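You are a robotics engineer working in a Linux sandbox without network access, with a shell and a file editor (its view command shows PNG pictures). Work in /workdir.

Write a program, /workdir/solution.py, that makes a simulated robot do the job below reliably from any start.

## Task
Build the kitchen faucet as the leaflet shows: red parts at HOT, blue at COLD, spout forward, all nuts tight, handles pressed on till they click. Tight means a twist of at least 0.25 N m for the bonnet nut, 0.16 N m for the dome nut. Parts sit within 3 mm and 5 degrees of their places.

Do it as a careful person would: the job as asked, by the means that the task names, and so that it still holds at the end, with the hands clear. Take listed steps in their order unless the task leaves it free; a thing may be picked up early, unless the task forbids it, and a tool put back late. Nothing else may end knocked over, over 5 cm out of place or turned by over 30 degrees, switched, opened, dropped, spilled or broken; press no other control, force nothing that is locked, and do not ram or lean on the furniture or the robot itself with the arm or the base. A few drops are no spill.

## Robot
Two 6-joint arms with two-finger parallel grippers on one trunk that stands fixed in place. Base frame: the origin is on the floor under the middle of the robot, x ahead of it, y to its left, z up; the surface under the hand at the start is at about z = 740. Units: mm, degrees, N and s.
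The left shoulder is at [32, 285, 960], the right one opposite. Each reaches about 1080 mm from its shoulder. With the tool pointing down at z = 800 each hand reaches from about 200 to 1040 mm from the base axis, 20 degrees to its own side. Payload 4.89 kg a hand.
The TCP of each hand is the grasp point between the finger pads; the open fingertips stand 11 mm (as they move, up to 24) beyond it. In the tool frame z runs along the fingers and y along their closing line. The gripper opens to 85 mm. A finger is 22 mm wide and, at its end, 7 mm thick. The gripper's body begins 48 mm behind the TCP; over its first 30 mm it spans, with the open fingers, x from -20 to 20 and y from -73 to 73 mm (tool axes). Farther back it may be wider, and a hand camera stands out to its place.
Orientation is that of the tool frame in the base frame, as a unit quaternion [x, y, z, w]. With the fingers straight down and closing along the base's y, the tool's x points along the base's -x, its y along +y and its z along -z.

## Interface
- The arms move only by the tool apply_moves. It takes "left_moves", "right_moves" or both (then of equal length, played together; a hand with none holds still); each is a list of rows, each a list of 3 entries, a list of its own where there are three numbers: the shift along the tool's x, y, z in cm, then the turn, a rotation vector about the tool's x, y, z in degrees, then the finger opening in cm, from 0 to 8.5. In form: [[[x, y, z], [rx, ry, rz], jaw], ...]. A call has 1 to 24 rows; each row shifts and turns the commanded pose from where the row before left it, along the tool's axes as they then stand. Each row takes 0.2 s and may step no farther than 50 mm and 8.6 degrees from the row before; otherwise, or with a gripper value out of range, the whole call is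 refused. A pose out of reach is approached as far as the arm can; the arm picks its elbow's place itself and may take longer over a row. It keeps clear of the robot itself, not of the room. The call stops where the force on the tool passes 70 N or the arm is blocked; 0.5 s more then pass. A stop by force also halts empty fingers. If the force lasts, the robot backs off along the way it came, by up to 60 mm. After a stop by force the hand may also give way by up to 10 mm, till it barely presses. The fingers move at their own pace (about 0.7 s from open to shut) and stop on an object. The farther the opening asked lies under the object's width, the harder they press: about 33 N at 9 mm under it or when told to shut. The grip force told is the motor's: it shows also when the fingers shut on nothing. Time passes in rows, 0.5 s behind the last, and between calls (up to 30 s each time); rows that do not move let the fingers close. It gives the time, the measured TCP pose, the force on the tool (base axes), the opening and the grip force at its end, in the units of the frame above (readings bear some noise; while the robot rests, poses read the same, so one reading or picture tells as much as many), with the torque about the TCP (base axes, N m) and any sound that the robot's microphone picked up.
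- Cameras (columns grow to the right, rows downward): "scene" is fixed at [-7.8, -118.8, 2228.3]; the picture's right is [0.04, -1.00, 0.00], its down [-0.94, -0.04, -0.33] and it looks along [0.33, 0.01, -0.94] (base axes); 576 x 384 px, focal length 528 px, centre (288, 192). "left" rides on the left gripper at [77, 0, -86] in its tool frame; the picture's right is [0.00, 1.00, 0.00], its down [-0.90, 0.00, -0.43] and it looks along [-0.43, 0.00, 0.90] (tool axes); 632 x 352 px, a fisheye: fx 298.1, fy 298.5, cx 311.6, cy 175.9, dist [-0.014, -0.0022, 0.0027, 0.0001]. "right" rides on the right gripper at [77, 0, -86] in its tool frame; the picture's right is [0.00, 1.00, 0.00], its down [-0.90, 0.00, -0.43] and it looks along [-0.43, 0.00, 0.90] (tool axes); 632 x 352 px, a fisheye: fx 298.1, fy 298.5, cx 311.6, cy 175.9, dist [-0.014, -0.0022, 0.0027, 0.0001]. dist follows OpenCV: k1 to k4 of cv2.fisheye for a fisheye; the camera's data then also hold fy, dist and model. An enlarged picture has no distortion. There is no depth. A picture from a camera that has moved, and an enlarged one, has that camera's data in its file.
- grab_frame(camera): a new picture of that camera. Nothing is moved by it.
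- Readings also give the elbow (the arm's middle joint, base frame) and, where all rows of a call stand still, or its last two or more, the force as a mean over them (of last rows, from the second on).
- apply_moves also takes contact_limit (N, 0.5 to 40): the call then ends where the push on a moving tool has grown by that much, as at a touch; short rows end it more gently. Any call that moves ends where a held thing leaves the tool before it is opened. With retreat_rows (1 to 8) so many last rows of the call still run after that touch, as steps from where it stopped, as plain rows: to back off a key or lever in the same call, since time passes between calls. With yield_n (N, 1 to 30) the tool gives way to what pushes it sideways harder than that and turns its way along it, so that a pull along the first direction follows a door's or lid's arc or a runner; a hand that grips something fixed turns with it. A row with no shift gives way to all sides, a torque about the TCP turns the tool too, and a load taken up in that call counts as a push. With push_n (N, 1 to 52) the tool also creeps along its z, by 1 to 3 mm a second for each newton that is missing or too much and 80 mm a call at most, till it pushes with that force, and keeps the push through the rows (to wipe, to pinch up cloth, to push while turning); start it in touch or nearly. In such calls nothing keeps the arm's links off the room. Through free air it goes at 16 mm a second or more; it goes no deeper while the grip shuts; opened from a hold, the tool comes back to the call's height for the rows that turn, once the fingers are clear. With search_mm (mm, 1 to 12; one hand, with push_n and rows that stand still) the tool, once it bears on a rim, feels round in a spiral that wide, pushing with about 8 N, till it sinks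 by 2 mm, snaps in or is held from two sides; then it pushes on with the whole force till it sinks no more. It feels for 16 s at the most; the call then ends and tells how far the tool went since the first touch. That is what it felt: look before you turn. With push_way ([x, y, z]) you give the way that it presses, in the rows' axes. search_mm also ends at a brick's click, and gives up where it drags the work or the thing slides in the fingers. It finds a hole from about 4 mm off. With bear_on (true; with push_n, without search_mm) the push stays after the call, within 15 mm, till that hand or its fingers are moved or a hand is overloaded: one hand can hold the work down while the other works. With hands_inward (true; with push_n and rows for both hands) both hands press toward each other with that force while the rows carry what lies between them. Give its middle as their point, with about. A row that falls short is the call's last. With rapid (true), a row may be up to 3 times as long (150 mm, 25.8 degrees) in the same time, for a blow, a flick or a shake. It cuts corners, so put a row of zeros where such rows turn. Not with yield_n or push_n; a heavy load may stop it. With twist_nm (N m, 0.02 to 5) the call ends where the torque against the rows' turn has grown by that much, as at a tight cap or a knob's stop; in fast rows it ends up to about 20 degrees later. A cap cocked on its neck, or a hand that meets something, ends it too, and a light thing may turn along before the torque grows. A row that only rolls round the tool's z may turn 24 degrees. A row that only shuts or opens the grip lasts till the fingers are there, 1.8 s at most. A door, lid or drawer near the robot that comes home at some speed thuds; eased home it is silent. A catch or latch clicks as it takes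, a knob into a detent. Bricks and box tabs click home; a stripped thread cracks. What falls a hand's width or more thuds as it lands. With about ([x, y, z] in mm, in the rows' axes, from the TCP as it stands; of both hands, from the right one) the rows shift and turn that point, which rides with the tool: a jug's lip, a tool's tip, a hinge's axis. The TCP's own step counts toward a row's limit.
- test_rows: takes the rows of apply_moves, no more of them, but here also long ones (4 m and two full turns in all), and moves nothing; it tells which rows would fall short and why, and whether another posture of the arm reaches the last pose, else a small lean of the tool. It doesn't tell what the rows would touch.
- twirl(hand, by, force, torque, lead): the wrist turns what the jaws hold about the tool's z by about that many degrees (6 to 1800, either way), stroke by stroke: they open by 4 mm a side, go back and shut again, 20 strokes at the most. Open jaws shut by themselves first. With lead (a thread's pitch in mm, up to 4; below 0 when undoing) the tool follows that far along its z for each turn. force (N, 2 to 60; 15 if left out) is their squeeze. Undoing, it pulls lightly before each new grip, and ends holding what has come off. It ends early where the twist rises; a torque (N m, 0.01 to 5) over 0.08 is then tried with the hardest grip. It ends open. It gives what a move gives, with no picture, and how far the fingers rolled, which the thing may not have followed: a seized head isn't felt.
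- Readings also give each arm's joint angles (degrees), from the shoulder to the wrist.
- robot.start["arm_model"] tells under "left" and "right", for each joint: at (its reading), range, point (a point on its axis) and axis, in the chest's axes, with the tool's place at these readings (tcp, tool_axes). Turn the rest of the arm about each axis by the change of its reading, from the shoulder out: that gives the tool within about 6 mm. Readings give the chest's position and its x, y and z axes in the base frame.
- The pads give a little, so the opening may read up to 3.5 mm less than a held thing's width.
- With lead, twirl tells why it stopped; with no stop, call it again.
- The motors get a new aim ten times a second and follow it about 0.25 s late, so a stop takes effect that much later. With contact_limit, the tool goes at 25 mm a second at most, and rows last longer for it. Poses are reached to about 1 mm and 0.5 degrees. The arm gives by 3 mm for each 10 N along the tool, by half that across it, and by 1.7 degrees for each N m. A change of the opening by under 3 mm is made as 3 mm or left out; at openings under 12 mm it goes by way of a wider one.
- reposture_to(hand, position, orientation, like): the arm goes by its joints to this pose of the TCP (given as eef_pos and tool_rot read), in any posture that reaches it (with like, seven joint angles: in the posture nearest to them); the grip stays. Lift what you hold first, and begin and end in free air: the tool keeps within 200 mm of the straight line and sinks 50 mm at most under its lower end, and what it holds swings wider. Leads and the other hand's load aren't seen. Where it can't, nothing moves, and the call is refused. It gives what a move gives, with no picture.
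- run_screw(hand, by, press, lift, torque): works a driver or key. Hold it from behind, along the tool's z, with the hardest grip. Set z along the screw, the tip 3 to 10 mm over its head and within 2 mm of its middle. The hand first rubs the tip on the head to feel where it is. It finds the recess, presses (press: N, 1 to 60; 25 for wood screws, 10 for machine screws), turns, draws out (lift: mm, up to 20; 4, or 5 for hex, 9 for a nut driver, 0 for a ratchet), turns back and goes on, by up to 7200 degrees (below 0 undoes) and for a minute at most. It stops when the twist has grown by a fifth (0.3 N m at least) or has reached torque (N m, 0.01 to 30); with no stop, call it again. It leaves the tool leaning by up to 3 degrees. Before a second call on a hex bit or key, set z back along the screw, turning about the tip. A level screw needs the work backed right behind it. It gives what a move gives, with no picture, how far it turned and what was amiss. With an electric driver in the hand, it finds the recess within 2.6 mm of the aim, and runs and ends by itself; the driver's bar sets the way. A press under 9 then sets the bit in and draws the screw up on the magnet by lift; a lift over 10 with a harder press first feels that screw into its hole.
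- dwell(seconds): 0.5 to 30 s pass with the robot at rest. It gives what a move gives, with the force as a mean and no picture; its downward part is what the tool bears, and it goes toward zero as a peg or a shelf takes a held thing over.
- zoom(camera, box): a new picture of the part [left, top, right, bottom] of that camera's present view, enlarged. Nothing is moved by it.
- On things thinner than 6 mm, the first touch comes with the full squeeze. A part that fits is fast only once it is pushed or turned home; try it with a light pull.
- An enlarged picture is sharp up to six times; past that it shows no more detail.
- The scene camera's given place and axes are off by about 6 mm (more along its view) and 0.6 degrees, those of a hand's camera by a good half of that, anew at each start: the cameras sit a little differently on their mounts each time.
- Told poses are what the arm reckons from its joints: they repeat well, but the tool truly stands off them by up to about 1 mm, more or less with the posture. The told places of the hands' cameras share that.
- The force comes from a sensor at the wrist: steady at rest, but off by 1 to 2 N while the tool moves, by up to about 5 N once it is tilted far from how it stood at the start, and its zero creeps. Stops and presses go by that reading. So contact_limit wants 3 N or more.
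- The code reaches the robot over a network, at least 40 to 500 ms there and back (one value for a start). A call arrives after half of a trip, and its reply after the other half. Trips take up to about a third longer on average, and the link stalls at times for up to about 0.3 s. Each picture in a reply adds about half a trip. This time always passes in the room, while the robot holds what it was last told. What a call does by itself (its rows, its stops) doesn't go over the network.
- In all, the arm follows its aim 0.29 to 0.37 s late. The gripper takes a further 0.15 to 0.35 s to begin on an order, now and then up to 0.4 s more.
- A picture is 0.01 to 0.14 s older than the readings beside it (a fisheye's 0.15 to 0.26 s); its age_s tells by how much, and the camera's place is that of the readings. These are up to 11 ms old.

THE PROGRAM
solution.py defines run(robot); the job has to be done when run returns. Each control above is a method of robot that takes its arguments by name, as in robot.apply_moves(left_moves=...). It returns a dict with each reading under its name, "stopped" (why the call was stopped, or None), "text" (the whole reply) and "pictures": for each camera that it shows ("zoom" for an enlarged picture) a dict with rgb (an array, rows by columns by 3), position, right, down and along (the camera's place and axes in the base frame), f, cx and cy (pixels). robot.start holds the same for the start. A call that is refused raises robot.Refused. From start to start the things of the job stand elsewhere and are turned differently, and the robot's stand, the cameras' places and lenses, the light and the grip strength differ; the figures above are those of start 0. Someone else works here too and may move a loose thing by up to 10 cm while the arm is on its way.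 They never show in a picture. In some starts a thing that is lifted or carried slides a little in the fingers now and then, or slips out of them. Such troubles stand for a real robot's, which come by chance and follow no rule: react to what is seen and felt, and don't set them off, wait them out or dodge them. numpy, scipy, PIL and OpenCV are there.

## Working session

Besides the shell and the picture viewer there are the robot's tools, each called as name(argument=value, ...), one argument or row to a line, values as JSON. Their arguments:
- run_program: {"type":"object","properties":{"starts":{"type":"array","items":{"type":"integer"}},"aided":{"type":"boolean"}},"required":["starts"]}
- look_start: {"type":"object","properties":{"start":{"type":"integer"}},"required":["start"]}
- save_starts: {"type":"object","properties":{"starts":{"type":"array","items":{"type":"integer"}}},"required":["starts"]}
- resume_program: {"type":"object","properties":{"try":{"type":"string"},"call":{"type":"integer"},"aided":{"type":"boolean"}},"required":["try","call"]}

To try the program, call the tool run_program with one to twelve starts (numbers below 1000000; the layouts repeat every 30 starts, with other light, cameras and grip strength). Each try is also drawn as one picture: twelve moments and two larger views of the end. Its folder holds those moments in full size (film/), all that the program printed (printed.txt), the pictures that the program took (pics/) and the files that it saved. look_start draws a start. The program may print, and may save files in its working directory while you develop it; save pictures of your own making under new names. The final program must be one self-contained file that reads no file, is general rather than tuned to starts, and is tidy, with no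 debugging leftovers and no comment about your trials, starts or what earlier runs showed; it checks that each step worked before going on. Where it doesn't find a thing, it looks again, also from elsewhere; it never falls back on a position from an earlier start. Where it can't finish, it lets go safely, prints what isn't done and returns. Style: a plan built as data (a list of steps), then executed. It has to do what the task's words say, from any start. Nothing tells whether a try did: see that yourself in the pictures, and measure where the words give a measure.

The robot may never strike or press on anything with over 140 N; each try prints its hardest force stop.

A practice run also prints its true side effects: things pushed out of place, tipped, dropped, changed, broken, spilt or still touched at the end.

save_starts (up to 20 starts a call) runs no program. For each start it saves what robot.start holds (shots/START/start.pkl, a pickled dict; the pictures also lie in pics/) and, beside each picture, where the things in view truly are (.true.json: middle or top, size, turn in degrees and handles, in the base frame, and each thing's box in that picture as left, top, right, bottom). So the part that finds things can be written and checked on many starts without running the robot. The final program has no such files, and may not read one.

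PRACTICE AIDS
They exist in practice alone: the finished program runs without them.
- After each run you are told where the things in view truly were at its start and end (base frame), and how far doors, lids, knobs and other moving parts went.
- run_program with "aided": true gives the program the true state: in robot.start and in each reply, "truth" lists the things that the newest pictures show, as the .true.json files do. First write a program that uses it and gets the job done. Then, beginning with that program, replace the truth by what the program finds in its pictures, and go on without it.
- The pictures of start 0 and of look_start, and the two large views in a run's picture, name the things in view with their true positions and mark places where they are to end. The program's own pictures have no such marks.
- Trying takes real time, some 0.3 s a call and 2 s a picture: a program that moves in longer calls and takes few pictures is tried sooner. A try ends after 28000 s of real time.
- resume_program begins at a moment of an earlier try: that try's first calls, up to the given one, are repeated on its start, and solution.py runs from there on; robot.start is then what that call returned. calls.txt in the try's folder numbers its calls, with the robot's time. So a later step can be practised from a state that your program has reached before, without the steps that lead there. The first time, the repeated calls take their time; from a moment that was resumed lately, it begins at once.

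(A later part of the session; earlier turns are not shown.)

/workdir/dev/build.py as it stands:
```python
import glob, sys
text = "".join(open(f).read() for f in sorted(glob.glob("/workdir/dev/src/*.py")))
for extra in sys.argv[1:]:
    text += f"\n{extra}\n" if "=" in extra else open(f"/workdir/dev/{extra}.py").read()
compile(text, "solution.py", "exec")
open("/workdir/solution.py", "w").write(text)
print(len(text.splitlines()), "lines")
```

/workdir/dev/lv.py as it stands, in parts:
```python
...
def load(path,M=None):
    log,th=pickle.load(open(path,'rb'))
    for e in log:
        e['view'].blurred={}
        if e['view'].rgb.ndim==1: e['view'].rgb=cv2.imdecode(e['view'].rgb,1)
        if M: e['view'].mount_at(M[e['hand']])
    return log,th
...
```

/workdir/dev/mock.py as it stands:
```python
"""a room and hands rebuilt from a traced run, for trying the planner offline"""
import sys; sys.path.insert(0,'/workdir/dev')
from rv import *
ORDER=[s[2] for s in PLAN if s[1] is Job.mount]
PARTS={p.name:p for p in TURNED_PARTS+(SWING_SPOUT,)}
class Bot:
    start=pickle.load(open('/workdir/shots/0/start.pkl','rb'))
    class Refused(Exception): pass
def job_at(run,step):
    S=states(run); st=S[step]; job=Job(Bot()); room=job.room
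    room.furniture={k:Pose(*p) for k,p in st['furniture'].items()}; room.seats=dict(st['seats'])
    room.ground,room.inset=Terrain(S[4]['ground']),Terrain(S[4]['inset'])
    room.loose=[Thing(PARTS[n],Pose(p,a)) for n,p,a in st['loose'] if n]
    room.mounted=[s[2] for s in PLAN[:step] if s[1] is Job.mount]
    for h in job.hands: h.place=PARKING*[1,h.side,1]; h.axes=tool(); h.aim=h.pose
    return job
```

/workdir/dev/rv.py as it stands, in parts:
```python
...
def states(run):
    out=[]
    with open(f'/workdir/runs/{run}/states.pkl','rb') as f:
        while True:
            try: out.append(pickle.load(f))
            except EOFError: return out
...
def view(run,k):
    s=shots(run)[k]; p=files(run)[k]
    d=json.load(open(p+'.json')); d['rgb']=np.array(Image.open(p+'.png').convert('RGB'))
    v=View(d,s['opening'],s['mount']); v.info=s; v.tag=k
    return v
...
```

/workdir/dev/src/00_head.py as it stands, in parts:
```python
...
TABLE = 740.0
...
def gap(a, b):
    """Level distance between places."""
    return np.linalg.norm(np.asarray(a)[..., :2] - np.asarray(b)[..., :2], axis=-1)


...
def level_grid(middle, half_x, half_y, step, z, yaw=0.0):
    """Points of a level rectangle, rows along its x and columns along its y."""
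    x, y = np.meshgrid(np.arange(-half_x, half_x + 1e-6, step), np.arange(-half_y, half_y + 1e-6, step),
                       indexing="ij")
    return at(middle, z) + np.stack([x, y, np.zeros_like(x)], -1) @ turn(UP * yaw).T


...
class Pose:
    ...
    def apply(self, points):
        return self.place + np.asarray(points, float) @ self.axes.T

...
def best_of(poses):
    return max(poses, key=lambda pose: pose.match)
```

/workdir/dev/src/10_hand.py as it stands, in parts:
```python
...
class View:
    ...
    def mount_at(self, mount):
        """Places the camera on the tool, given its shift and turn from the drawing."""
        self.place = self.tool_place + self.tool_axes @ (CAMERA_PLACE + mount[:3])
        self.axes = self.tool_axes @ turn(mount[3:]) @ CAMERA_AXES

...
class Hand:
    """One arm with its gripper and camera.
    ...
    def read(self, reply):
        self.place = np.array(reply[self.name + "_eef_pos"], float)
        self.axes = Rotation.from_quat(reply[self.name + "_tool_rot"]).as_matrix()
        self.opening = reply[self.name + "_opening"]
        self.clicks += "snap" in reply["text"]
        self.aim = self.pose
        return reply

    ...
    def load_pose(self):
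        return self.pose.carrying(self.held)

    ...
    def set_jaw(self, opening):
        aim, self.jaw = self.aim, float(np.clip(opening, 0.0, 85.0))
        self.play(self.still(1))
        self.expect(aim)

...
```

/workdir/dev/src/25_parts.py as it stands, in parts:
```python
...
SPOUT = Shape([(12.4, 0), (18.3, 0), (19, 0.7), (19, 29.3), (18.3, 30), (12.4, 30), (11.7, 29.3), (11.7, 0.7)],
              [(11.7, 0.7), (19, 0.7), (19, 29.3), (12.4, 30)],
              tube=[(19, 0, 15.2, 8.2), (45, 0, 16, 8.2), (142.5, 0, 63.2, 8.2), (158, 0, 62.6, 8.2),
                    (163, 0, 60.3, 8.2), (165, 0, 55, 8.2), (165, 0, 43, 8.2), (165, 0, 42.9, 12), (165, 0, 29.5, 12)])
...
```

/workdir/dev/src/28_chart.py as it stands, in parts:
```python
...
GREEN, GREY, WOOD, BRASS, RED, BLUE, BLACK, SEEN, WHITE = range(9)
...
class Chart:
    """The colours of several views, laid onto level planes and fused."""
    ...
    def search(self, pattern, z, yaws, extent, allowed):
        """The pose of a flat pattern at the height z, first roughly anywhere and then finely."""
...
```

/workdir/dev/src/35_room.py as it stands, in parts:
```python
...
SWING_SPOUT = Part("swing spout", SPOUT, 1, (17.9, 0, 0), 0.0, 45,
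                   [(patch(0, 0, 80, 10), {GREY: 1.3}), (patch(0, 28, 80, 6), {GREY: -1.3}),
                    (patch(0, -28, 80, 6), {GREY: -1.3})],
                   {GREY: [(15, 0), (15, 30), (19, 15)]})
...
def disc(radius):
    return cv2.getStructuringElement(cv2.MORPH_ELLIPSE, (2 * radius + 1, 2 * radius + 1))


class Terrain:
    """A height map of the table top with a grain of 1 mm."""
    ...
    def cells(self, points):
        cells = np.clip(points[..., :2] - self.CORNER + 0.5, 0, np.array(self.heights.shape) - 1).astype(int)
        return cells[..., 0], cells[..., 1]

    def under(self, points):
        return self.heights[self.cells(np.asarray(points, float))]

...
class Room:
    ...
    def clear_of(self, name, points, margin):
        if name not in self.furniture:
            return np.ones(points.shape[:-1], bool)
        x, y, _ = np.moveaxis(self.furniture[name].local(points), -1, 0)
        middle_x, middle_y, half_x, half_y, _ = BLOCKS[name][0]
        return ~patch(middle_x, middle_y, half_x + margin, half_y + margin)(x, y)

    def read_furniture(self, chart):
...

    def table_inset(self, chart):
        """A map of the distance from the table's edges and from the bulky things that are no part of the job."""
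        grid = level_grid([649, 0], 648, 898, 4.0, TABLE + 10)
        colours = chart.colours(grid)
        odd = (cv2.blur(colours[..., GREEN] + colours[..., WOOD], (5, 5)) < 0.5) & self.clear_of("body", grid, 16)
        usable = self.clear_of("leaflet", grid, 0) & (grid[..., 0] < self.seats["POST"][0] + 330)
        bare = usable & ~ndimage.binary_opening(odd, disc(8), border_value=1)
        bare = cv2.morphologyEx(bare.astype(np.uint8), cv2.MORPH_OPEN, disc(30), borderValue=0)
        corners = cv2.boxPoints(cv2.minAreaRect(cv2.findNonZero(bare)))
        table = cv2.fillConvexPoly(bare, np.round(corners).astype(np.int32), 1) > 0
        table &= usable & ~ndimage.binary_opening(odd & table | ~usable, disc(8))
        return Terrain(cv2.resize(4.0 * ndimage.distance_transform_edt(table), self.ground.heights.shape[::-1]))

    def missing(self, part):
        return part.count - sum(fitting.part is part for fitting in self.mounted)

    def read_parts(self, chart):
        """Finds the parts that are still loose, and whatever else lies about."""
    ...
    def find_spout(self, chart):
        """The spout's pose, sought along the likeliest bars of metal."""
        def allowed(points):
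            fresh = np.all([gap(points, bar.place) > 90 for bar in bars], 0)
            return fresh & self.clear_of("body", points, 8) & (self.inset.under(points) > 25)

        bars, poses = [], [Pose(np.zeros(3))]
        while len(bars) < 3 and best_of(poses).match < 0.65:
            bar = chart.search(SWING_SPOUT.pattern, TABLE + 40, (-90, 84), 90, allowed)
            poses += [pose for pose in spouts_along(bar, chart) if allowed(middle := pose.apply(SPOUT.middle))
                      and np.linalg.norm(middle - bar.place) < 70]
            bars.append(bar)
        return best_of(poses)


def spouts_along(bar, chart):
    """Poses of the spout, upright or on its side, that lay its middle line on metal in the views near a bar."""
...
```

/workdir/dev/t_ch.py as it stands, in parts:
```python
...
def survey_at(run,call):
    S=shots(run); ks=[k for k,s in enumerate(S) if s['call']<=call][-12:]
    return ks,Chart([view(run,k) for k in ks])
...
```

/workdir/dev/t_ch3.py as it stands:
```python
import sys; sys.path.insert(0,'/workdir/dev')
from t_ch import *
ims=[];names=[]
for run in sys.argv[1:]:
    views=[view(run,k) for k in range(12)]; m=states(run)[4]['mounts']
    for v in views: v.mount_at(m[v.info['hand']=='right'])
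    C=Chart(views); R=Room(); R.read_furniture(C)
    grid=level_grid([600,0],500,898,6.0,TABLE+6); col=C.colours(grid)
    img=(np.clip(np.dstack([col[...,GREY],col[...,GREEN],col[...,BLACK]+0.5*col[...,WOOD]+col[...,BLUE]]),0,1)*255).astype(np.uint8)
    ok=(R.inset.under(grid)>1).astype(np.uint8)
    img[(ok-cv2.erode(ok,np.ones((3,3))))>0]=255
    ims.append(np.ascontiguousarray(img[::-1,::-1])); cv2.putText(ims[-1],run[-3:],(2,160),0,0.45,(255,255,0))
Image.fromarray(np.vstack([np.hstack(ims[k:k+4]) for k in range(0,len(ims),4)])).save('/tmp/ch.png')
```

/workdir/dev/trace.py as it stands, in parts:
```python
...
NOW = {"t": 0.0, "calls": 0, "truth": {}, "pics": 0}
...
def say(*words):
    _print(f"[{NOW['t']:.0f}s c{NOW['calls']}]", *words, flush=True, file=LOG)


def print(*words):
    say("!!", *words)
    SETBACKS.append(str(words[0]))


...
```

View /tmp/ch.png

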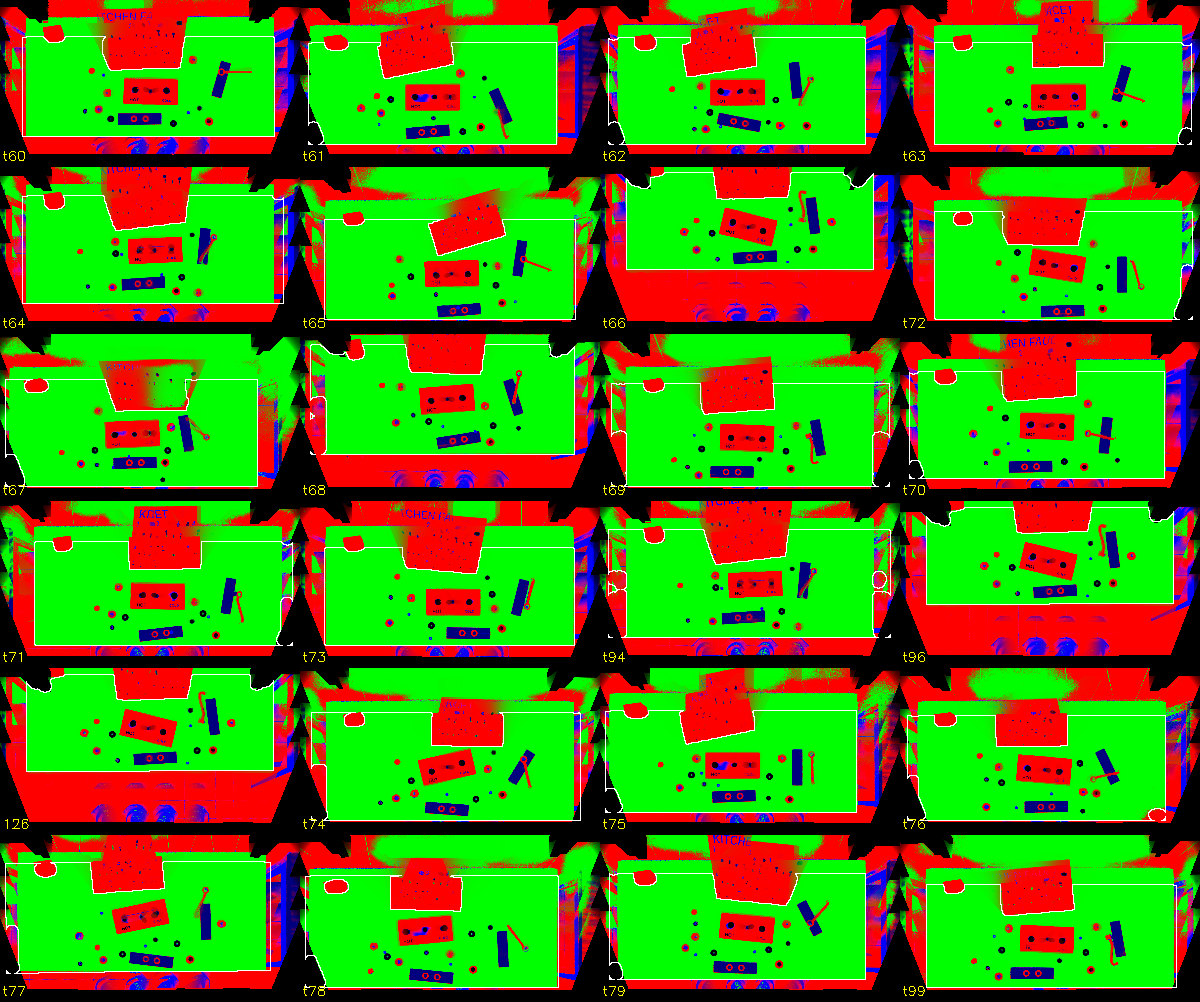

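```bash
cd /workdir; python3 - <<'EOF'
s=open('dev/src/35_room.py').read()
a=s.index('    def table_inset('); b=s.index('    def missing(')
s=s[:a]+'''    def table_inset(self, chart):
        """A map of the distance from the table's edges and from the bulky things that are no part of the job."""
        def span(shares, start):
            runs, _ = ndimage.label(ndimage.median_filter(shares, 31) > 0.6)
            return runs == runs[start // 4]

        grid, post = level_grid([649, 0], 648, 898, 4.0, TABLE), self.seats["POST"]
        colours = chart.colours(grid)
        bare = (colours[..., GREEN] > 0.5) | (cv2.dilate(self.ground.under(grid), disc(4)) > TABLE)
        row, column = self.ground.cells(post)
        usable = self.clear_of("leaflet", grid, 0) & (grid[..., 0] < post[0] + 330)
        rows = span(bare[:, np.abs(grid[0, :, 1] - post[1]) < 480].mean(1), row) & usable.any(1)
        table = rows[:, None] & span(bare[rows].sum(0) / (colours[rows, :, SEEN].sum(0) + 1), column)
        table &= usable & ~ndimage.binary_opening(table & ~bare | ~usable, disc(8))
        return Terrain(cv2.resize(4.0 * ndimage.distance_transform_edt(table), self.ground.heights.shape[::-1]))

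'''+s[b:]
open('dev/src/35_room.py','w').write(s)
EOF
python3 dev/t_ch3.py $(cd runs; ls -d 024_* 025_* 026_*)
```

```text
(no output)
```

View /tmp/ch.png

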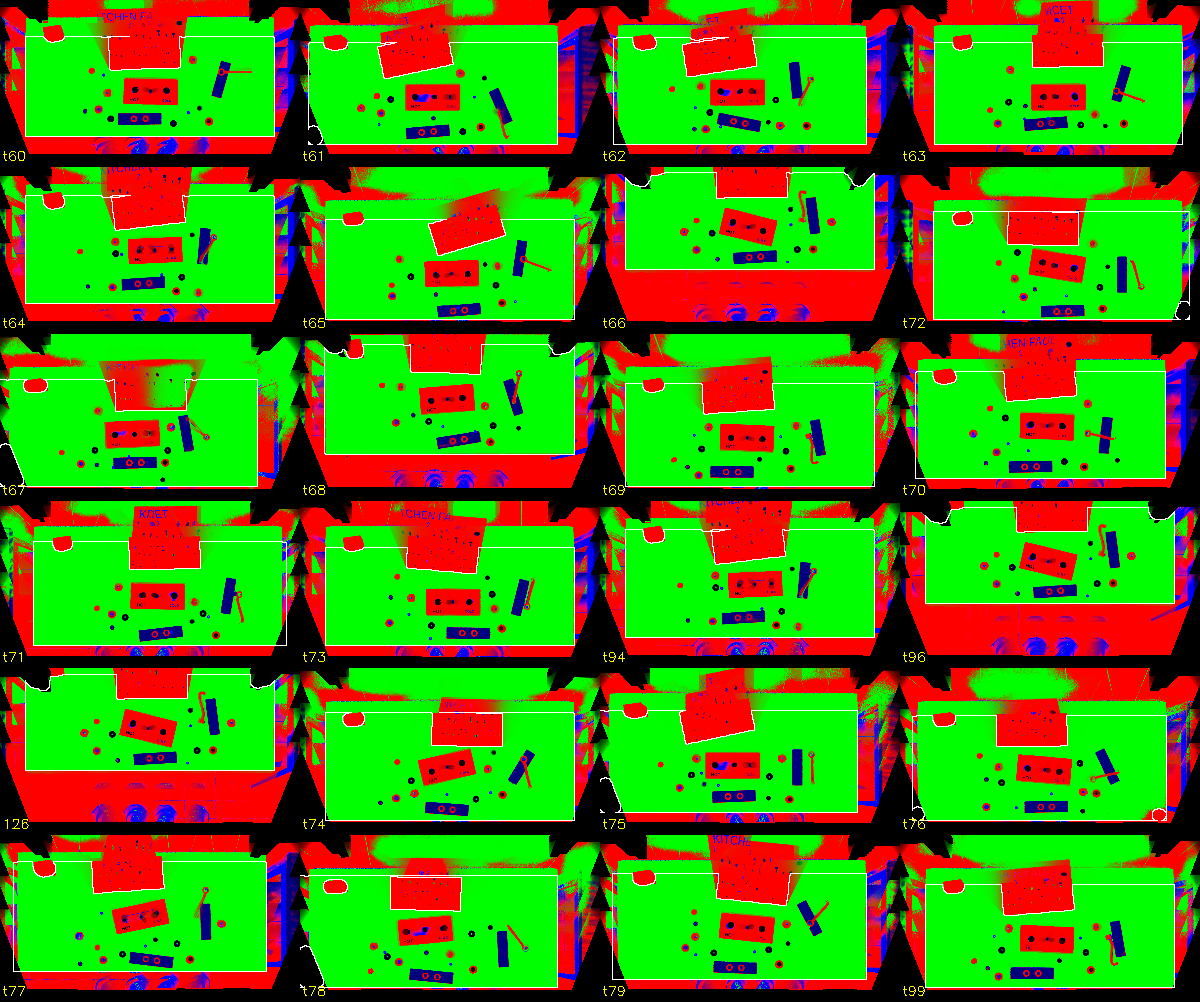

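```bash
cd /workdir; python3 - <<'EOF'
import sys; sys.path.insert(0,'dev'); from edit import sub
sub('35_room.py',('''        table &= usable & ~ndimage.binary_opening(table & ~bare | ~usable, disc(8))
''','''        odd = (cv2.blur(colours[..., GREEN] + colours[..., WOOD], (5, 5)) < 0.5) & self.clear_of("body", grid, 16)
        table &= usable & ~ndimage.binary_opening(table & odd | ~usable, disc(8))
'''))
EOF
R=($(cd runs; ls -d 025_* 026_*)); (python3 dev/t_ch2.py ${R[@]:0:8} > /tmp/a.txt 2>&1 &) ; python3 dev/t_ch2.py ${R[@]:8:8} > /tmp/b.txt 2>&1; sleep 5; cat /tmp/a.txt /tmp/b.txt | sed 's/array//g' | cut -c1-250
```

```text
025_start67 88 3 gone [('swing_spout', ([ 798., -226.])), ('STRAY', ([ 486., -333.])), ('STRAY', ([ 771., -657.]))] new [('swing_spout', ([ 480., -341.])), ('STRAY', ([ 752., -244.]))]
025_start69 689 20 gone [('swing_spout', ([-114.,  898.])), ('STRAY', ([ 432., -370.]))] new [('swing_spout', ([ 507., -369.]))]
done
026_start76 89 3 gone [] new [('STRAY', ([ 208., -594.]))]
026_start77 489 16 gone [] new [('STRAY', ([299., 228.]))]
026_start77 545 16 gone [] new [('STRAY', ([300., 229.]))]
026_start77 607 16 gone [] new [('STRAY', ([299., 228.]))]
026_start77 675 16 gone [] new [('STRAY', ([299., 229.]))]
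026_start77 731 16 gone [] new [('STRAY', ([300., 229.]))]
026_start77 793 16 gone [] new [('STRAY', ([299., 228.]))]
026_start77 860 16 gone [] new [('STRAY', ([300., 229.]))]
026_start77 916 16 gone [] new [('STRAY', ([299., 229.]))]
026_start77 978 16 gone [('STRAY', ([ 696., -698.]))] new [('STRAY', ([299., 228.]))]
026_start78 88 3 gone [('STRAY', ([ 775., -672.]))] new []
026_start78 357 12 gone [('STRAY', ([ 788., -674.]))] new []
026_start78 679 20 gone [('STRAY', ([ 789., -673.]))] new []
026_start78 756 20 gone [('STRAY', ([ 773., -669.]))] new []
done
```

```bash
cd /workdir; cat > dev/t_ch4.py <<'EOF'
import sys,re; sys.path.insert(0,'/workdir/dev')
from t_ch import *
def study(run,call,C,R):
    bars=[]; out=[]
    def allowed(points):
        fresh = np.all([gap(points, bar.place) > 90 for bar in bars], 0)
        return fresh & R.clear_of("body", points, 8) & (R.inset.under(points) > 25)
    for _ in range(3):
        bar=C.search(SWING_SPOUT.pattern, TABLE + 40, (-90, 84), 90, allowed)
        P=[p for p in spouts_along(bar,C) if allowed(m:=p.apply(SPOUT.middle)) and np.linalg.norm(m-bar.place)<70]
        bars.append(bar)
        out.append(f"{bar.match:.2f}>"+(f"{best_of(P).match:.2f}{best_of(P).apply(SPOUT.middle)[:2].round().astype(int)}" if P else '-'))
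    print(run[-3:],call,*out,flush=True)
for run in sys.argv[1:]:
    step=-1
    for l in open(f'/workdir/runs/{run}/log.txt').read().split('\n'):
        if '] == ' in l: step+=1
        if '  chart ' in l and step in (3,20):
            call=int(re.match(r'\[\d+s c(\d+)',l)[1])
            if step==3:
                views=[view(run,k) for k in range(12)]; m=states(run)[4]['mounts']
                for v in views: v.mount_at(m[v.info['hand']=='right'])
                C=Chart(views)
            else: C=survey_at(run,call)[1]
            R=job_at(run,max(step,4)).room; R.read_furniture(C); study(run,call,C,R)
EOF
R=($(cd runs; ls -d 025_* 026_*)); (python3 dev/t_ch4.py ${R[@]:0:8} > /tmp/a.txt 2>&1 &) ; python3 dev/t_ch4.py ${R[@]:8:8} > /tmp/b.txt 2>&1; sleep 5; cat /tmp/a.txt /tmp/b.txt | cut -c1-250
```

```text
t67 88 0.96>- 0.79>0.73[ 528 -278] 0.43>-
t67 586 0.75>0.71[ 529 -279] 0.44>0.33[ 470 -346] 0.39>-
t68 89 0.91>0.75[ 770 -401] 0.56>0.51[781 351] 0.44>-
t69 89 0.80>0.76[ 400 -369] 0.55>0.56[ 499 -320] 0.42>-
t69 689 0.78>0.79[ 416 -371] 0.41>- 0.36>-
t69 749 0.86>0.74[ 415 -374] 0.74>0.56[ 337 -740] 0.64>-
t69 801 0.84>0.76[ 416 -373] 0.44>- 0.50>-
t70 89 0.88>0.80[ 486 -306] 0.43>- 0.40>0.71[ 491 -199]
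t71 89 0.86>0.64[ 452 -541] 0.46>0.43[ 536 -539] 0.38>-
t73 89 0.96>0.73[ 549 -481] 0.48>0.45[ 460 -450] 0.11>0.59[ 471 -721]
t94 89 0.77>0.77[ 606 -357] 0.20>- 0.00>0.33[450 677]
t96 88 0.66>0.77[ 864 -309] 0.52>0.58[737 328] 0.01>-
t96 653 0.86>0.89[ 651 -240] 0.34>- 0.57>-
126 88 0.68>0.78[ 864 -308] 0.51>0.63[715 346] 0.00>-
126 580 0.67>0.83[ 652 -246] 0.06>0.63[608 724] 0.02>-
126 642 0.74>0.84[ 609 -335] 0.41>0.64[ 630 -182] 0.37>0.36[ 606 -406]
126 703 0.77>0.78[ 611 -347] 0.46>0.40[ 610 -226] 0.02>-
126 764 0.73>0.86[ 619 -356] 0.00>0.35[657 616] 0.00>-
t74 89 0.93>0.76[ 464 -459] 0.51>- 0.42>0.55[335 288]
t75 88 0.88>0.77[ 492 -377] 0.47>- 0.40>-
t75 650 0.89>0.75[ 492 -377] 0.46>- 0.42>-
t76 89 0.82>0.78[ 455 -335] 0.56>0.55[ 336 -263] 0.44>0.55[540 368]
t77 89 0.88>0.79[ 687 -311] 0.43>- 0.41>-
t78 88 0.85>0.75[ 487 -402] 0.39>- 0.40>0.46[ 416 -454]
t78 611 0.73>0.82[ 434 -282] 0.39>- 0.42>0.39[ 386 -380]
t78 679 0.80>0.80[ 434 -282] 0.46>- 0.40>-
t78 756 0.84>0.73[ 409 -437] 0.44>0.41[ 291 -415] 0.41>-
t79 89 0.96>0.77[ 630 -419] 0.49>- 0.40>-
t99 89 0.77>0.75[ 399 -369] 0.56>0.57[ 502 -326] 0.31>-
t99 596 0.80>0.73[ 398 -369] 0.79>0.57[ 372 -739] 0.80>0.56[373 742]
```

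```bash
cd /workdir; python3 - <<'EOF'
import sys; sys.path.insert(0,'dev'); from edit import sub
sub('35_room.py',('''(grid[..., 0] < post[0] + 330)
''','''(grid[..., 0] < post[0] + 330) & (np.abs(grid[..., 1]) < 720)
'''),('best_of(poses).match < 0.65','best_of(poses).match < 0.62'))
EOF
cat > dev/drop.py <<'EOF'


# ---------------------------------------------------------------- development: parts are let fall on purpose
_follow, DROPPED, CHANCE, SPOUT_DROPS = Hand.follow, {}, 0.3, 1
RNG = np.random.default_rng()


def follow(hand, stops, *a, **k):
    step = NOW["step"]
    if hand.load and sys._getframe(1).f_code.co_name == "approach" and sys._getframe(3).f_code.co_name == "bring":
        spout = hand.load is SWING_SPOUT
        DROPPED[step] = DROPPED.get(step, 0) + 1
        if DROPPED[step] <= (SPOUT_DROPS if spout else 1) and (spout or RNG.random() < CHANCE):
            rows = hand.rows(stops, 45.0)
            cut = int(RNG.integers(4, max(min(len(rows) - 2, 26), 5))) if not spout else len(rows) - int(RNG.integers(4, 12))
            rows = rows[:cut - 2] + [[r[0], r[1], (hand.load.wall[0] + 12) / 10] for r in rows[cut - 2:cut + 2]]
            for first in range(0, len(rows), 24):
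                hand.read(hand.robot.apply_moves(**{hand.name + "_moves": rows[first:first + 24]}))
            say("  LET FALL", hand.load.name, "row", cut, hand.load_pose.place)
            hand.set_jaw(hand.jaw)
    return _follow(hand, stops, *a, **k)


Hand.follow = follow
EOF
python3 dev/build.py trace drop ATTEMPTS=3
```

```text
2059 lines
```

run_program(
  starts=[156,129,107,108,90,91,92,93],
  aided=true,
)

```text
start 156: the program ran to its end; ended at 1337 s after 743 calls; force stops 0; side effects: none; picture: runs/027_start156/film.png
truly, at the start (base frame, mm): faucet body middle [735.0, 9.0, 789.0], turned -103.0 degrees; seat washer middle [529.0, -228.0, 743.0], turned -119.0 degrees; hot cartridge middle [842.0, -243.0, 763.0], turned -159.0 degrees; valve cover middle [710.0, 395.0, 758.0], turned 119.0 degrees; seat washer middle [752.0, -247.0, 743.0], turned -22.0 degrees; cold cartridge middle [544.0, 192.0, 763.0], turned -95.0 degrees; valve cover middle [767.0, -488.0, 758.0], turned 77.0 degrees; slip ring middle [555.0, 3.0, 757.0], turned -87.0 degrees; swing spout middle [860.0, -311.0, 755.0], turned 168.0 degrees; slip ring middle [559.0, -67.0, 757.0], turned -87.0 degrees; bonnet nut middle [701.0, 225.0, 747.0], turned -77.0 degrees; hot handle middle [606.0, -381.0, 753.0], turned -112.0 degrees; bonnet nut middle [603.0, -284.0, 747.0], turned -125.0 degrees; cold handle middle [602.0, 320.0, 753.0], turned -86.0 degrees; dome nut middle [777.0, 321.0, 751.0], turned -24.0 degrees; washer board middle [557.0, -32.0, 747.0], turned -87.0 degrees
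truly, at the end (base frame, mm): faucet body middle [735.0, 9.0, 789.0], turned -103.0 degrees; seat washer middle [759.0, 106.0, 797.0], turned -100.0 degrees; hot cartridge middle [758.0, 106.0, 823.0], turned -127.0 degrees; valve cover middle [710.0, 395.0, 758.0], turned 119.0 degrees; seat washer middle [713.0, -89.0, 797.0], turned 5.0 degrees; cold cartridge middle [590.0, 248.0, 754.0], turned -33.0 degrees; valve cover middle [767.0, -488.0, 758.0], turned 77.0 degrees; slip ring middle [555.0, 3.0, 757.0], turned -87.0 degrees; swing spout middle [860.0, -311.0, 755.0], turned 168.0 degrees; slip ring middle [559.0, -67.0, 757.0], turned -87.0 degrees; bonnet nut middle [701.0, 225.0, 747.0], turned -77.0 degrees; hot handle middle [606.0, -381.0, 753.0], turned -112.0 degrees; bonnet nut middle [603.0, -284.0, 747.0], turned -125.0 degrees; cold handle middle [602.0, 320.0, 753.0], turned -86.0 degrees; dome nut middle [777.0, 321.0, 751.0], turned -24.0 degrees
4 setbacks; Not done: mount the cold cartridge at COLD; mount the bonnet; real 1637 cpu 344 MB 424

start 129: the program ran to its end; ended at 1827 s after 1118 calls; force stops 1, the hardest at 70 N; side effects: none; picture: runs/027_start129/film.png
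truly, at the start (base frame, mm): faucet body middle [474.0, 16.0, 789.0], turned -92.0 degrees; seat washer middle [490.0, 333.0, 743.0], turned -170.0 degrees; hot cartridge middle [345.0, -60.0, 763.0], turned -168.0 degrees; valve cover middle [535.0, 243.0, 758.0], turned -124.0 degrees; seat washer middle [481.0, -187.0, 743.0], turned 8.0 degrees; cold cartridge middle [299.0, 374.0, 763.0], turned -105.0 degrees; valve cover middle [545.0, -279.0, 758.0], turned 65.0 degrees; slip ring middle [270.0, 142.0, 757.0], turned -90.0 degrees; swing spout middle [406.0, -369.0, 755.0], turned 137.0 degrees; slip ring middle [269.0, 72.0, 757.0], turned -90.0 degrees; bonnet nut middle [407.0, 289.0, 747.0], turned -112.0 degrees; hot handle middle [289.0, -245.0, 753.0], turned -83.0 degrees; bonnet nut middle [394.0, -217.0, 747.0], turned 150.0 degrees; cold handle middle [251.0, 309.0, 753.0], turned -119.0 degrees; dome nut middle [342.0, 454.0, 751.0], turned 163.0 degrees; leaflet middle [730.0, 72.0, 873.0], turned -85.0 degrees
truly, at the end (base frame, mm): faucet body middle [474.0, 16.0, 789.0], turned -92.0 degrees; seat washer middle [478.0, 115.0, 797.0], turned -107.0 degrees; hot cartridge middle [478.0, 116.0, 823.0], turned -156.0 degrees; valve cover middle [478.0, 116.0, 808.0], turned 68.0 degrees; seat washer middle [471.0, -84.0, 797.0], turned 27.0 degrees; cold cartridge middle [470.0, -85.0, 823.0], turned -167.0 degrees; valve cover middle [470.0, -85.0, 808.0], turned -101.0 degrees; slip ring middle [474.0, 15.0, 827.0], turned -122.0 degrees; swing spout middle [395.0, 19.0, 830.0], turned -92.0 degrees; slip ring middle [475.0, 15.0, 792.0], turned -140.0 degrees; bonnet nut middle [478.0, 116.0, 812.0], turned -140.0 degrees; hot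 handle middle [478.0, 116.0, 845.0], turned -55.0 degrees; bonnet nut middle [470.0, -84.0, 812.0], turned 154.0 degrees; cold handle middle [470.0, -85.0, 845.0], turned -169.0 degrees; dome nut middle [474.0, 16.0, 840.0], turned 99.0 degrees; spout rest middle [475.0, -410.0, 763.0], turned -80.0 degrees
6 setbacks; The faucet is built.; real 2551 cpu 204 MB 451

start 107: the program ran to its end; ended at 2540 s after 1173 calls; force stops 0; side effects: none; picture: runs/027_start107/film.png
truly, at the start (base frame, mm): faucet body middle [609.0, 54.0, 789.0], turned -78.0 degrees; seat washer middle [631.0, 289.0, 743.0], turned 90.0 degrees; hot cartridge middle [471.0, -34.0, 763.0], turned 92.0 degrees; valve cover middle [492.0, 424.0, 758.0], turned 125.0 degrees; seat washer middle [433.0, 27.0, 743.0], turned -137.0 degrees; cold cartridge middle [326.0, 418.0, 763.0], turned -49.0 degrees; valve cover middle [565.0, -430.0, 758.0], turned 89.0 degrees; slip ring middle [353.0, 26.0, 757.0], turned -97.0 degrees; swing spout middle [691.0, -311.0, 766.0], turned -112.0 degrees; slip ring middle [344.0, -44.0, 757.0], turned -97.0 degrees; bonnet nut middle [383.0, 164.0, 747.0], turned -179.0 degrees; hot handle middle [351.0, -239.0, 753.0], turned -101.0 degrees; bonnet nut middle [447.0, -162.0, 747.0], turned 166.0 degrees; cold handle middle [348.0, 278.0, 753.0], turned 97.0 degrees; dome nut middle [424.0, 315.0, 751.0], turned 1.0 degrees; spout rest middle [579.0, -336.0, 763.0], turned -88.0 degrees
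truly, at the end (base frame, mm): faucet body middle [609.0, 54.0, 789.0], turned -78.0 degrees; seat washer middle [630.0, -44.0, 797.0], turned 56.0 degrees; hot cartridge middle [589.0, 151.0, 823.0], turned 119.0 degrees; valve cover middle [589.0, 151.0, 808.0], turned 91.0 degrees; seat washer middle [589.0, 152.0, 797.0], turned -134.0 degrees; cold cartridge middle [630.0, -44.0, 823.0], turned -41.0 degrees; valve cover middle [630.0, -44.0, 808.0], turned 160.0 degrees; slip ring middle [610.0, 53.0, 792.0], turned -78.0 degrees; swing spout middle [532.0, 38.0, 830.0], turned -79.0 degrees; slip ring middle [610.0, 53.0, 827.0], turned -109.0 degrees; bonnet nut middle [589.0, 151.0, 812.0], turned -176.0 degrees; hot handle middle [589.0, 151.0, 845.0], turned -75.0 degrees; bonnet nut middle [630.0, -44.0, 812.0], turned 168.0 degrees; cold handle middle [630.0, -44.0, 845.0], turned -164.0 degrees; dome nut middle [609.0, 54.0, 840.0], turned -31.0 degrees; spout rest middle [579.0, -336.0, 763.0], turned -88.0 degrees
5 setbacks; The faucet is built.; real 3235 cpu 212 MB 457

start 108: the program ran to its end; ended at 2350 s after 1387 calls; force stops 0; side effects: none; picture: runs/027_start108/film.png
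truly, at the start (base frame, mm): faucet body middle [526.0, 146.0, 789.0], turned -85.0 degrees; seat washer middle [396.0, 389.0, 743.0], turned 80.0 degrees; hot cartridge middle [543.0, -242.0, 763.0], turned -48.0 degrees; valve cover middle [433.0, 455.0, 758.0], turned 95.0 degrees; seat washer middle [324.0, -6.0, 743.0], turned 3.0 degrees; cold cartridge middle [393.0, 139.0, 763.0], turned 143.0 degrees; valve cover middle [382.0, -4.0, 758.0], turned 170.0 degrees; slip ring middle [256.0, 145.0, 757.0], turned -96.0 degrees; swing spout middle [484.0, -405.0, 766.0], turned 127.0 degrees; slip ring middle [249.0, 76.0, 757.0], turned -96.0 degrees; bonnet nut middle [368.0, 375.0, 747.0], turned 161.0 degrees; hot handle middle [292.0, -140.0, 753.0], turned 120.0 degrees; bonnet nut middle [505.0, -131.0, 747.0], turned -11.0 degrees; cold handle middle [336.0, 305.0, 753.0], turned -4.0 degrees; dome nut middle [282.0, 474.0, 751.0], turned -59.0 degrees; leaflet middle [746.0, 143.0, 873.0], turned -91.0 degrees
truly, at the end (base frame, mm): faucet body middle [526.0, 146.0, 789.0], turned -85.0 degrees; seat washer middle [517.0, 246.0, 797.0], turned 50.0 degrees; hot cartridge middle [517.0, 246.0, 823.0], turned -12.0 degrees; valve cover middle [535.0, 46.0, 808.0], turned 36.0 degrees; seat washer middle [536.0, 47.0, 797.0], turned 13.0 degrees; cold cartridge middle [535.0, 46.0, 823.0], turned 131.0 degrees; valve cover middle [516.0, 246.0, 808.0], turned 161.0 degrees; slip ring middle [526.0, 146.0, 792.0], turned -73.0 degrees; swing spout middle [447.0, 138.0, 830.0], turned -84.0 degrees; slip ring middle [526.0, 146.0, 827.0], turned 95.0 degrees; bonnet nut middle [516.0, 246.0, 812.0], turned 122.0 degrees; hot handle middle [517.0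, 246.0, 845.0], turned 140.0 degrees; bonnet nut middle [535.0, 47.0, 812.0], turned 0.0 degrees; cold handle middle [535.0, 46.0, 845.0], turned -3.0 degrees; dome nut middle [526.0, 146.0, 840.0], turned -129.0 degrees; spout rest middle [413.0, -319.0, 763.0], turned -87.0 degrees
7 setbacks; The faucet is built.; real 3240 cpu 324 MB 455

start 90: the program ran to its end; ended at 1919 s after 1183 calls; force stops 0; side effects: none; picture: runs/027_start90/film.png
truly, at the start (base frame, mm): faucet body middle [550.0, -6.0, 789.0], turned -92.0 degrees; seat washer middle [649.0, 276.0, 743.0], turned 86.0 degrees; hot cartridge middle [448.0, -299.0, 763.0], turned 35.0 degrees; valve cover middle [539.0, 249.0, 758.0], turned -104.0 degrees; seat washer middle [422.0, -232.0, 743.0], turned -57.0 degrees; cold cartridge middle [433.0, 389.0, 763.0], turned -40.0 degrees; valve cover middle [737.0, -255.0, 758.0], turned 166.0 degrees; slip ring middle [386.0, 95.0, 757.0], turned -90.0 degrees; swing spout middle [669.0, -508.0, 775.0], turned 0.0 degrees; slip ring middle [386.0, 25.0, 757.0], turned -90.0 degrees; bonnet nut middle [386.0, 233.0, 747.0], turned -74.0 degrees; hot handle middle [368.0, -357.0, 753.0], turned -131.0 degrees; bonnet nut middle [356.0, -142.0, 747.0], turned -54.0 degrees; cold handle middle [444.0, 307.0, 753.0], turned -100.0 degrees; dome nut middle [675.0, 349.0, 751.0], turned -85.0 degrees; leaflet middle [783.0, 32.0, 873.0], turned -88.0 degrees
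truly, at the end (base frame, mm): faucet body middle [550.0, -7.0, 789.0], turned -92.0 degrees; seat washer middle [553.0, 93.0, 797.0], turned 65.0 degrees; hot cartridge middle [553.0, 93.0, 823.0], turned 81.0 degrees; valve cover middle [553.0, 93.0, 808.0], turned 106.0 degrees; seat washer middle [547.0, -107.0, 797.0], turned -104.0 degrees; cold cartridge middle [547.0, -107.0, 823.0], turned -85.0 degrees; valve cover middle [547.0, -107.0, 808.0], turned 135.0 degrees; slip ring middle [549.0, -7.0, 827.0], turned -152.0 degrees; swing spout middle [471.0, -4.0, 830.0], turned -92.0 degrees; slip ring middle [551.0, -7.0, 792.0], turned -79.0 degrees; bonnet nut middle [553.0, 93.0, 812.0], turned -100.0 degrees; hot handle middle [553.0, 93.0, 845.0], turned -87.0 degrees; bonnet nut middle [547.0, -107.0, 812.0], turned -72.0 degrees; cold handle middle [547.0, -107.0, 845.0], turned -146.0 degrees; dome nut middle [550.0, -7.0, 840.0], turned -115.0 degrees; spout rest middle [620.0, -428.0, 763.0], turned -105.0 degrees
6 setbacks; The faucet is built.; real 2751 cpu 219 MB 449

start 91: the program ran to its end; ended at 965 s after 567 calls; force stops 0; side effects: none; picture: runs/027_start91/film.png
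truly, at the start (base frame, mm): faucet body middle [515.0, 100.0, 789.0], turned -90.0 degrees; seat washer middle [352.0, 426.0, 743.0], turned 96.0 degrees; hot cartridge middle [630.0, -205.0, 763.0], turned 61.0 degrees; valve cover middle [451.0, 528.0, 758.0], turned 106.0 degrees; seat washer middle [516.0, -146.0, 743.0], turned -146.0 degrees; cold cartridge middle [389.0, 101.0, 763.0], turned 150.0 degrees; valve cover middle [660.0, -66.0, 758.0], turned 164.0 degrees; slip ring middle [305.0, 168.0, 757.0], turned -85.0 degrees; swing spout middle [358.0, -317.0, 775.0], turned -72.0 degrees; slip ring middle [311.0, 98.0, 757.0], turned -85.0 degrees; bonnet nut middle [502.0, 356.0, 747.0], turned -47.0 degrees; hot handle middle [335.0, -184.0, 753.0], turned -61.0 degrees; bonnet nut middle [309.0, -78.0, 747.0], turned -133.0 degrees; cold handle middle [421.0, 414.0, 753.0], turned 17.0 degrees; dome nut middle [522.0, 438.0, 751.0], turned 104.0 degrees; spout rest middle [460.0, -305.0, 763.0], turned -66.0 degrees
truly, at the end (base frame, mm): faucet body middle [515.0, 100.0, 789.0], turned -90.0 degrees; seat washer middle [516.0, 200.0, 797.0], turned 43.0 degrees; hot cartridge middle [565.0, -135.0, 751.0], turned 44.0 degrees; valve cover middle [451.0, 528.0, 758.0], turned 106.0 degrees; seat washer middle [515.0, -1.0, 797.0], turned -121.0 degrees; cold cartridge middle [389.0, 101.0, 763.0], turned 150.0 degrees; valve cover middle [660.0, -66.0, 758.0], turned 164.0 degrees; slip ring middle [305.0, 168.0, 757.0], turned -85.0 degrees; swing spout middle [358.0, -317.0, 775.0], turned -72.0 degrees; slip ring middle [311.0, 98.0, 757.0], turned -85.0 degrees; bonnet nut middle [502.0, 356.0, 747.0], turned -47.0 degrees; hot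 handle middle [335.0, -184.0, 753.0], turned -61.0 degrees; bonnet nut middle [309.0, -78.0, 747.0], turned -133.0 degrees; cold handle middle [421.0, 414.0, 753.0], turned 17.0 degrees; dome nut middle [522.0, 438.0, 751.0], turned 104.0 degrees; spout rest middle [460.0, -305.0, 763.0], turned -66.0 degrees
4 setbacks; Not done: mount the hot cartridge at HOT; mount the cold car; real 1177 cpu 226 MB 423

start 92: the program ran to its end; ended at 1307 s after 749 calls; force stops 0; side effects: none; picture: runs/027_start92/film.png
truly, at the start (base frame, mm): faucet body middle [544.0, 71.0, 789.0], turned -90.0 degrees; seat washer middle [451.0, 328.0, 743.0], turned -144.0 degrees; hot cartridge middle [363.0, -111.0, 763.0], turned -33.0 degrees; valve cover middle [578.0, 297.0, 758.0], turned -60.0 degrees; seat washer middle [337.0, 176.0, 743.0], turned 167.0 degrees; cold cartridge middle [323.0, 334.0, 763.0], turned -50.0 degrees; valve cover middle [342.0, -179.0, 758.0], turned -32.0 degrees; slip ring middle [370.0, 99.0, 757.0], turned -101.0 degrees; swing spout middle [551.0, -338.0, 766.0], turned -113.0 degrees; slip ring middle [357.0, 31.0, 757.0], turned -101.0 degrees; bonnet nut middle [423.0, 240.0, 747.0], turned -98.0 degrees; hot handle middle [343.0, -343.0, 753.0], turned 12.0 degrees; bonnet nut middle [498.0, -156.0, 747.0], turned -80.0 degrees; cold handle middle [322.0, 263.0, 753.0], turned 76.0 degrees; dome nut middle [562.0, 466.0, 751.0], turned 76.0 degrees; leaflet middle [766.0, 183.0, 873.0], turned -81.0 degrees
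truly, at the end (base frame, mm): faucet body middle [544.0, 71.0, 789.0], turned -90.0 degrees; seat washer middle [544.0, -29.0, 797.0], turned 163.0 degrees; hot cartridge middle [544.0, 171.0, 823.0], turned -17.0 degrees; valve cover middle [578.0, 297.0, 758.0], turned -60.0 degrees; seat washer middle [544.0, 171.0, 797.0], turned -178.0 degrees; cold cartridge middle [440.0, 188.0, 751.0], turned 120.0 degrees; valve cover middle [342.0, -179.0, 758.0], turned -32.0 degrees; slip ring middle [370.0, 99.0, 757.0], turned -101.0 degrees; swing spout middle [551.0, -338.0, 766.0], turned -113.0 degrees; slip ring middle [357.0, 31.0, 757.0], turned -101.0 degrees; bonnet nut middle [423.0, 240.0, 747.0], turned -98.0 degrees; hot handle middle [343.0, -343.0, 753.0], turned 12.0 degrees; bonnet nut middle [498.0, -156.0, 747.0], turned -80.0 degrees; cold handle middle [322.0, 263.0, 753.0], turned 76.0 degrees; dome nut middle [562.0, 466.0, 751.0], turned 76.0 degrees
4 setbacks; Not done: mount the cold cartridge at COLD; mount the bonnet; real 1626 cpu 351 MB 419

start 93: the program ran to its end; ended at 1738 s after 1111 calls; force stops 0; side effects: none; picture: runs/027_start93/film.png
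truly, at the start (base frame, mm): faucet body middle [515.0, -50.0, 789.0], turned -90.0 degrees; seat washer middle [388.0, 10.0, 749.0], turned -7.0 degrees; hot cartridge middle [341.0, -334.0, 763.0], turned 176.0 degrees; valve cover middle [680.0, 234.0, 758.0], turned 40.0 degrees; seat washer middle [385.0, 154.0, 747.0], turned 53.0 degrees; cold cartridge middle [463.0, 147.0, 763.0], turned -68.0 degrees; valve cover middle [411.0, -269.0, 758.0], turned 81.0 degrees; slip ring middle [354.0, 59.0, 757.0], turned -86.0 degrees; swing spout middle [521.0, -477.0, 775.0], turned -20.0 degrees; slip ring middle [359.0, -11.0, 757.0], turned -86.0 degrees; bonnet nut middle [485.0, 247.0, 747.0], turned -42.0 degrees; hot handle middle [355.0, -444.0, 753.0], turned 122.0 degrees; bonnet nut middle [348.0, -186.0, 747.0], turned -16.0 degrees; cold handle middle [356.0, 314.0, 753.0], turned -9.0 degrees; dome nut middle [437.0, 359.0, 751.0], turned -92.0 degrees; spout rest middle [595.0, -429.0, 763.0], turned -106.0 degrees
truly, at the end (base frame, mm): faucet body middle [515.0, -50.0, 789.0], turned -90.0 degrees; seat washer middle [515.0, 50.0, 797.0], turned 2.0 degrees; hot cartridge middle [515.0, 50.0, 823.0], turned -137.0 degrees; valve cover middle [514.0, -151.0, 808.0], turned 12.0 degrees; seat washer middle [515.0, -150.0, 797.0], turned 75.0 degrees; cold cartridge middle [515.0, -150.0, 823.0], turned -100.0 degrees; valve cover middle [515.0, 50.0, 808.0], turned 156.0 degrees; slip ring middle [350.0, 59.0, 757.0], turned -86.0 degrees; swing spout middle [447.0, -53.0, 788.0], turned 153.0 degrees; slip ring middle [515.0, -50.0, 792.0], turned -85.0 degrees; bonnet nut middle [515.0, 50.0, 812.0], turned -72.0 degrees; hot handle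 middle [515.0, 50.0, 845.0], turned -179.0 degrees; bonnet nut middle [515.0, -150.0, 812.0], turned -27.0 degrees; cold handle middle [515.0, -150.0, 845.0], turned -46.0 degrees; dome nut middle [437.0, 359.0, 751.0], turned -92.0 degrees; spout rest middle [594.0, -428.0, 763.0], turned -106.0 degrees
6 setbacks; Not done: mount the swing spout at POST; mount the slip ring; real 2274 cpu 257 MB 447
```

```bash
cd /workdir; for r in 156 91 92; do echo "--- $r"; grep -v test: runs/027_start$r/log.txt | tac | sed '/LET FALL/q' | tac | grep -v 'sits?\|   fit\|fixture' | sed -E 's/chart .*\| /chart /; s/(swing_spout|bonnet_nut|slip_ring|valve_cover|dome_nut|hot_handle|cold_handle)\[[^]]*\][0-9.]+ ?//g' | cut -c1-150 | head -19; done
```

```text
--- 156
[0s c0] == look over the table
[49s c38]   chart hot_cartridge[ 836. -242.]1.18 cold_cartridge[538. 190.]0.75 seat_washer[ 750. -246.]0.96 seat_washer[ 528. -228.]0.91 
[49s c38] == calibrate the left camera
[97s c63]   mount [-396.  130.   60.    5.  -15.    4.] from 9 
[97s c63] == calibrate the right camera
[139s c88]   mount [  48.   55. -335.   12.  -28.    1.] from 9 
[139s c88] == chart the table
[139s c88]   chart hot_cartridge[ 838. -242.]1.27 cold_cartridge[542. 190.]0.75 seat_washer[ 752. -246.]0.99 seat_washer[ 530. -228.]0.94 
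[139s c88] == mount the seat washer at HOT
[152s c94]   inspect [ 529.9 -228.2  739.8] tilt 0.0 m 0.98 true [529.0, -228.0, 743.0] tilt 0 
[156s c97]    last [ 530.  -228.2  739.8] tilt 0.0 m 0.97 moved 0.1 v32 
[160s c98]   straddle right [ 529.9 -228.2  739.9] tilt 0.0 m 0.97 tool [ 530.3 -228.1  765.5] yaw -90 tilt 0 jaw 33 v32 
[162s c100]   grasp open 18.0 held [ 0.1 -0.2 25.6] m 0.76 slant 0 able ['left', 'right'] 
[170s c105]   seat [758.6 105.9 790. ] yaw -73 v34 
[173s c107]    watch [758.8 105.6 817.2] tilt 0.3 m 0.74 held [-0.1 -0.3 25.6] v35 
[176s c110]    watch [758.3 106.6 814.9] tilt 0.2 m 0.67 held [ 0.9 -0.4 25.6] v36 
[178s c112]    watch [759.1 106.  813.4] tilt 0.2 m 0.66 held [ 0.1  0.2 25.6] v37 
[178s c112]   lower ok [759.1 106.  813.4] 
[197s c122]   sits True true [759.0, 106.0, 797.0] tilt 0 
--- 91
[0s c0] == look over the table
[51s c38]   chart hot_cartridge[ 626. -202.]1.20 cold_cartridge[386. 108.]0.86 seat_washer[ 512. -146.]1.03 seat_washer[350. 432.]0.93 
[51s c38] == calibrate the left camera
[98s c63]   mount [-156. -338.  448.   60.  -13.    3.] from 9 
[98s c63] == calibrate the right camera
[141s c88]   mount [-409.  160.  368.   32.    7.  -61.] from 9 
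[141s c88] == chart the table
[141s c88]   chart hot_cartridge[ 630. -202.]1.14 cold_cartridge[388. 100.]0.84 seat_washer[ 516. -146.]1.05 seat_washer[352. 424.]0.92 
[141s c88] == mount the seat washer at HOT
[161s c96]   inspect [352.6 425.4 739.9] tilt 0.0 m 0.93 true [352.0, 426.0, 743.0] tilt 0 
[165s c99]    last [352.6 425.4 739.9] tilt 0.0 m 0.96 moved 0.0 v32 
[169s c100]   straddle left [352.5 425.4 740.1] tilt 0.0 m 0.94 tool [353.  425.7 765.8] yaw 15 tilt 0 jaw 33 v32 
[170s c102]   grasp open 18.2 held [ 0.1 -0.  25.6] m 0.97 slant 0 able ['left', 'right'] 
[177s c107]   seat [515.6 199.4 790. ] yaw -30 v34 
[180s c109]    watch [516.  199.3 817.4] tilt 0.1 m 0.87 held [-0.1 -0.1 25.6] v35 
[183s c112]    watch [516.  199.7 812.8] tilt 0.1 m 0.91 held [-0.1  0.4 25.6] v36 
[183s c112]   lower ok [516.  199.7 812.8] 
[192s c120]   sits True true [516.0, 200.0, 797.0] tilt 0 
[192s c120] == mount the seat washer at COLD
--- 92
[413s c263]   LET FALL cold cartridge row 13 [483.1  68.6 824.3]
[414s c264] !! mount the cold cartridge at COLD: the cold cartridge slipped out of the left hand
[471s c308]   chart cold_cartridge[444. 172.]1.02 
[489s c320]   inspect [535.8 -34.8 843.5] tilt 170.3 m 0.25 true [440.0, 188.0, 751.0] tilt 109 
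[489s c320]   sits False true [440.0, 188.0, 751.0] tilt 109 
[507s c327]   inspect [410.4 168.4 755.5] tilt 92.8 m 0.04 true [440.0, 188.0, 751.0] tilt 109 
[558s c364]   chart cold_cartridge[442. 174.]1.02 
[576s c371]   inspect [443.9 177.6 736.6] tilt 0.0 m 0.00 true [440.0, 188.0, 751.0] tilt 109 
[587s c377]   inspect [476.2  69.5 772.7] tilt 0.0 m 0.00 true [440.0, 188.0, 751.0] tilt 109 
[598s c383]   inspect [543.3 170.2 799.6] tilt 0.0 m 0.00 true [440.0, 188.0, 751.0] tilt 109 (cpu 19)
[623s c389]   inspect [541.9  -4.5 826.2] tilt 166.2 m 0.13 true [440.0, 188.0, 751.0] tilt 109 (cpu 19)
[647s c395]   inspect [546.1 -20.7 841.2] tilt 162.8 m 0.17 true [440.0, 188.0, 751.0] tilt 109 (cpu 20)
[716s c433]   chart cold_cartridge[442. 174.]1.01 
[734s c440]   inspect [443.9 177.9 737.3] tilt 0.0 m 0.00 true [440.0, 188.0, 751.0] tilt 109 
[744s c446]   inspect [476.   74.7 776.7] tilt 0.0 m 0.00 true [440.0, 188.0, 751.0] tilt 109 
[755s c452]   inspect [355.9  35.9 746.5] tilt 0.0 m 0.00 true [440.0, 188.0, 751.0] tilt 109 
[765s c458]   inspect [369.4 104.4 746.5] tilt 0.0 m 0.00 true [440.0, 188.0, 751.0] tilt 109 
[782s c465]   inspect [ 496.6 -162.   788. ] tilt 172.6 m 0.22 true [440.0, 188.0, 751.0] tilt 109 
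[793s c471]   inspect [ 341.3 -180.1  743.4] tilt 0.0 m 0.00 true [440.0, 188.0, 751.0] tilt 109 
```

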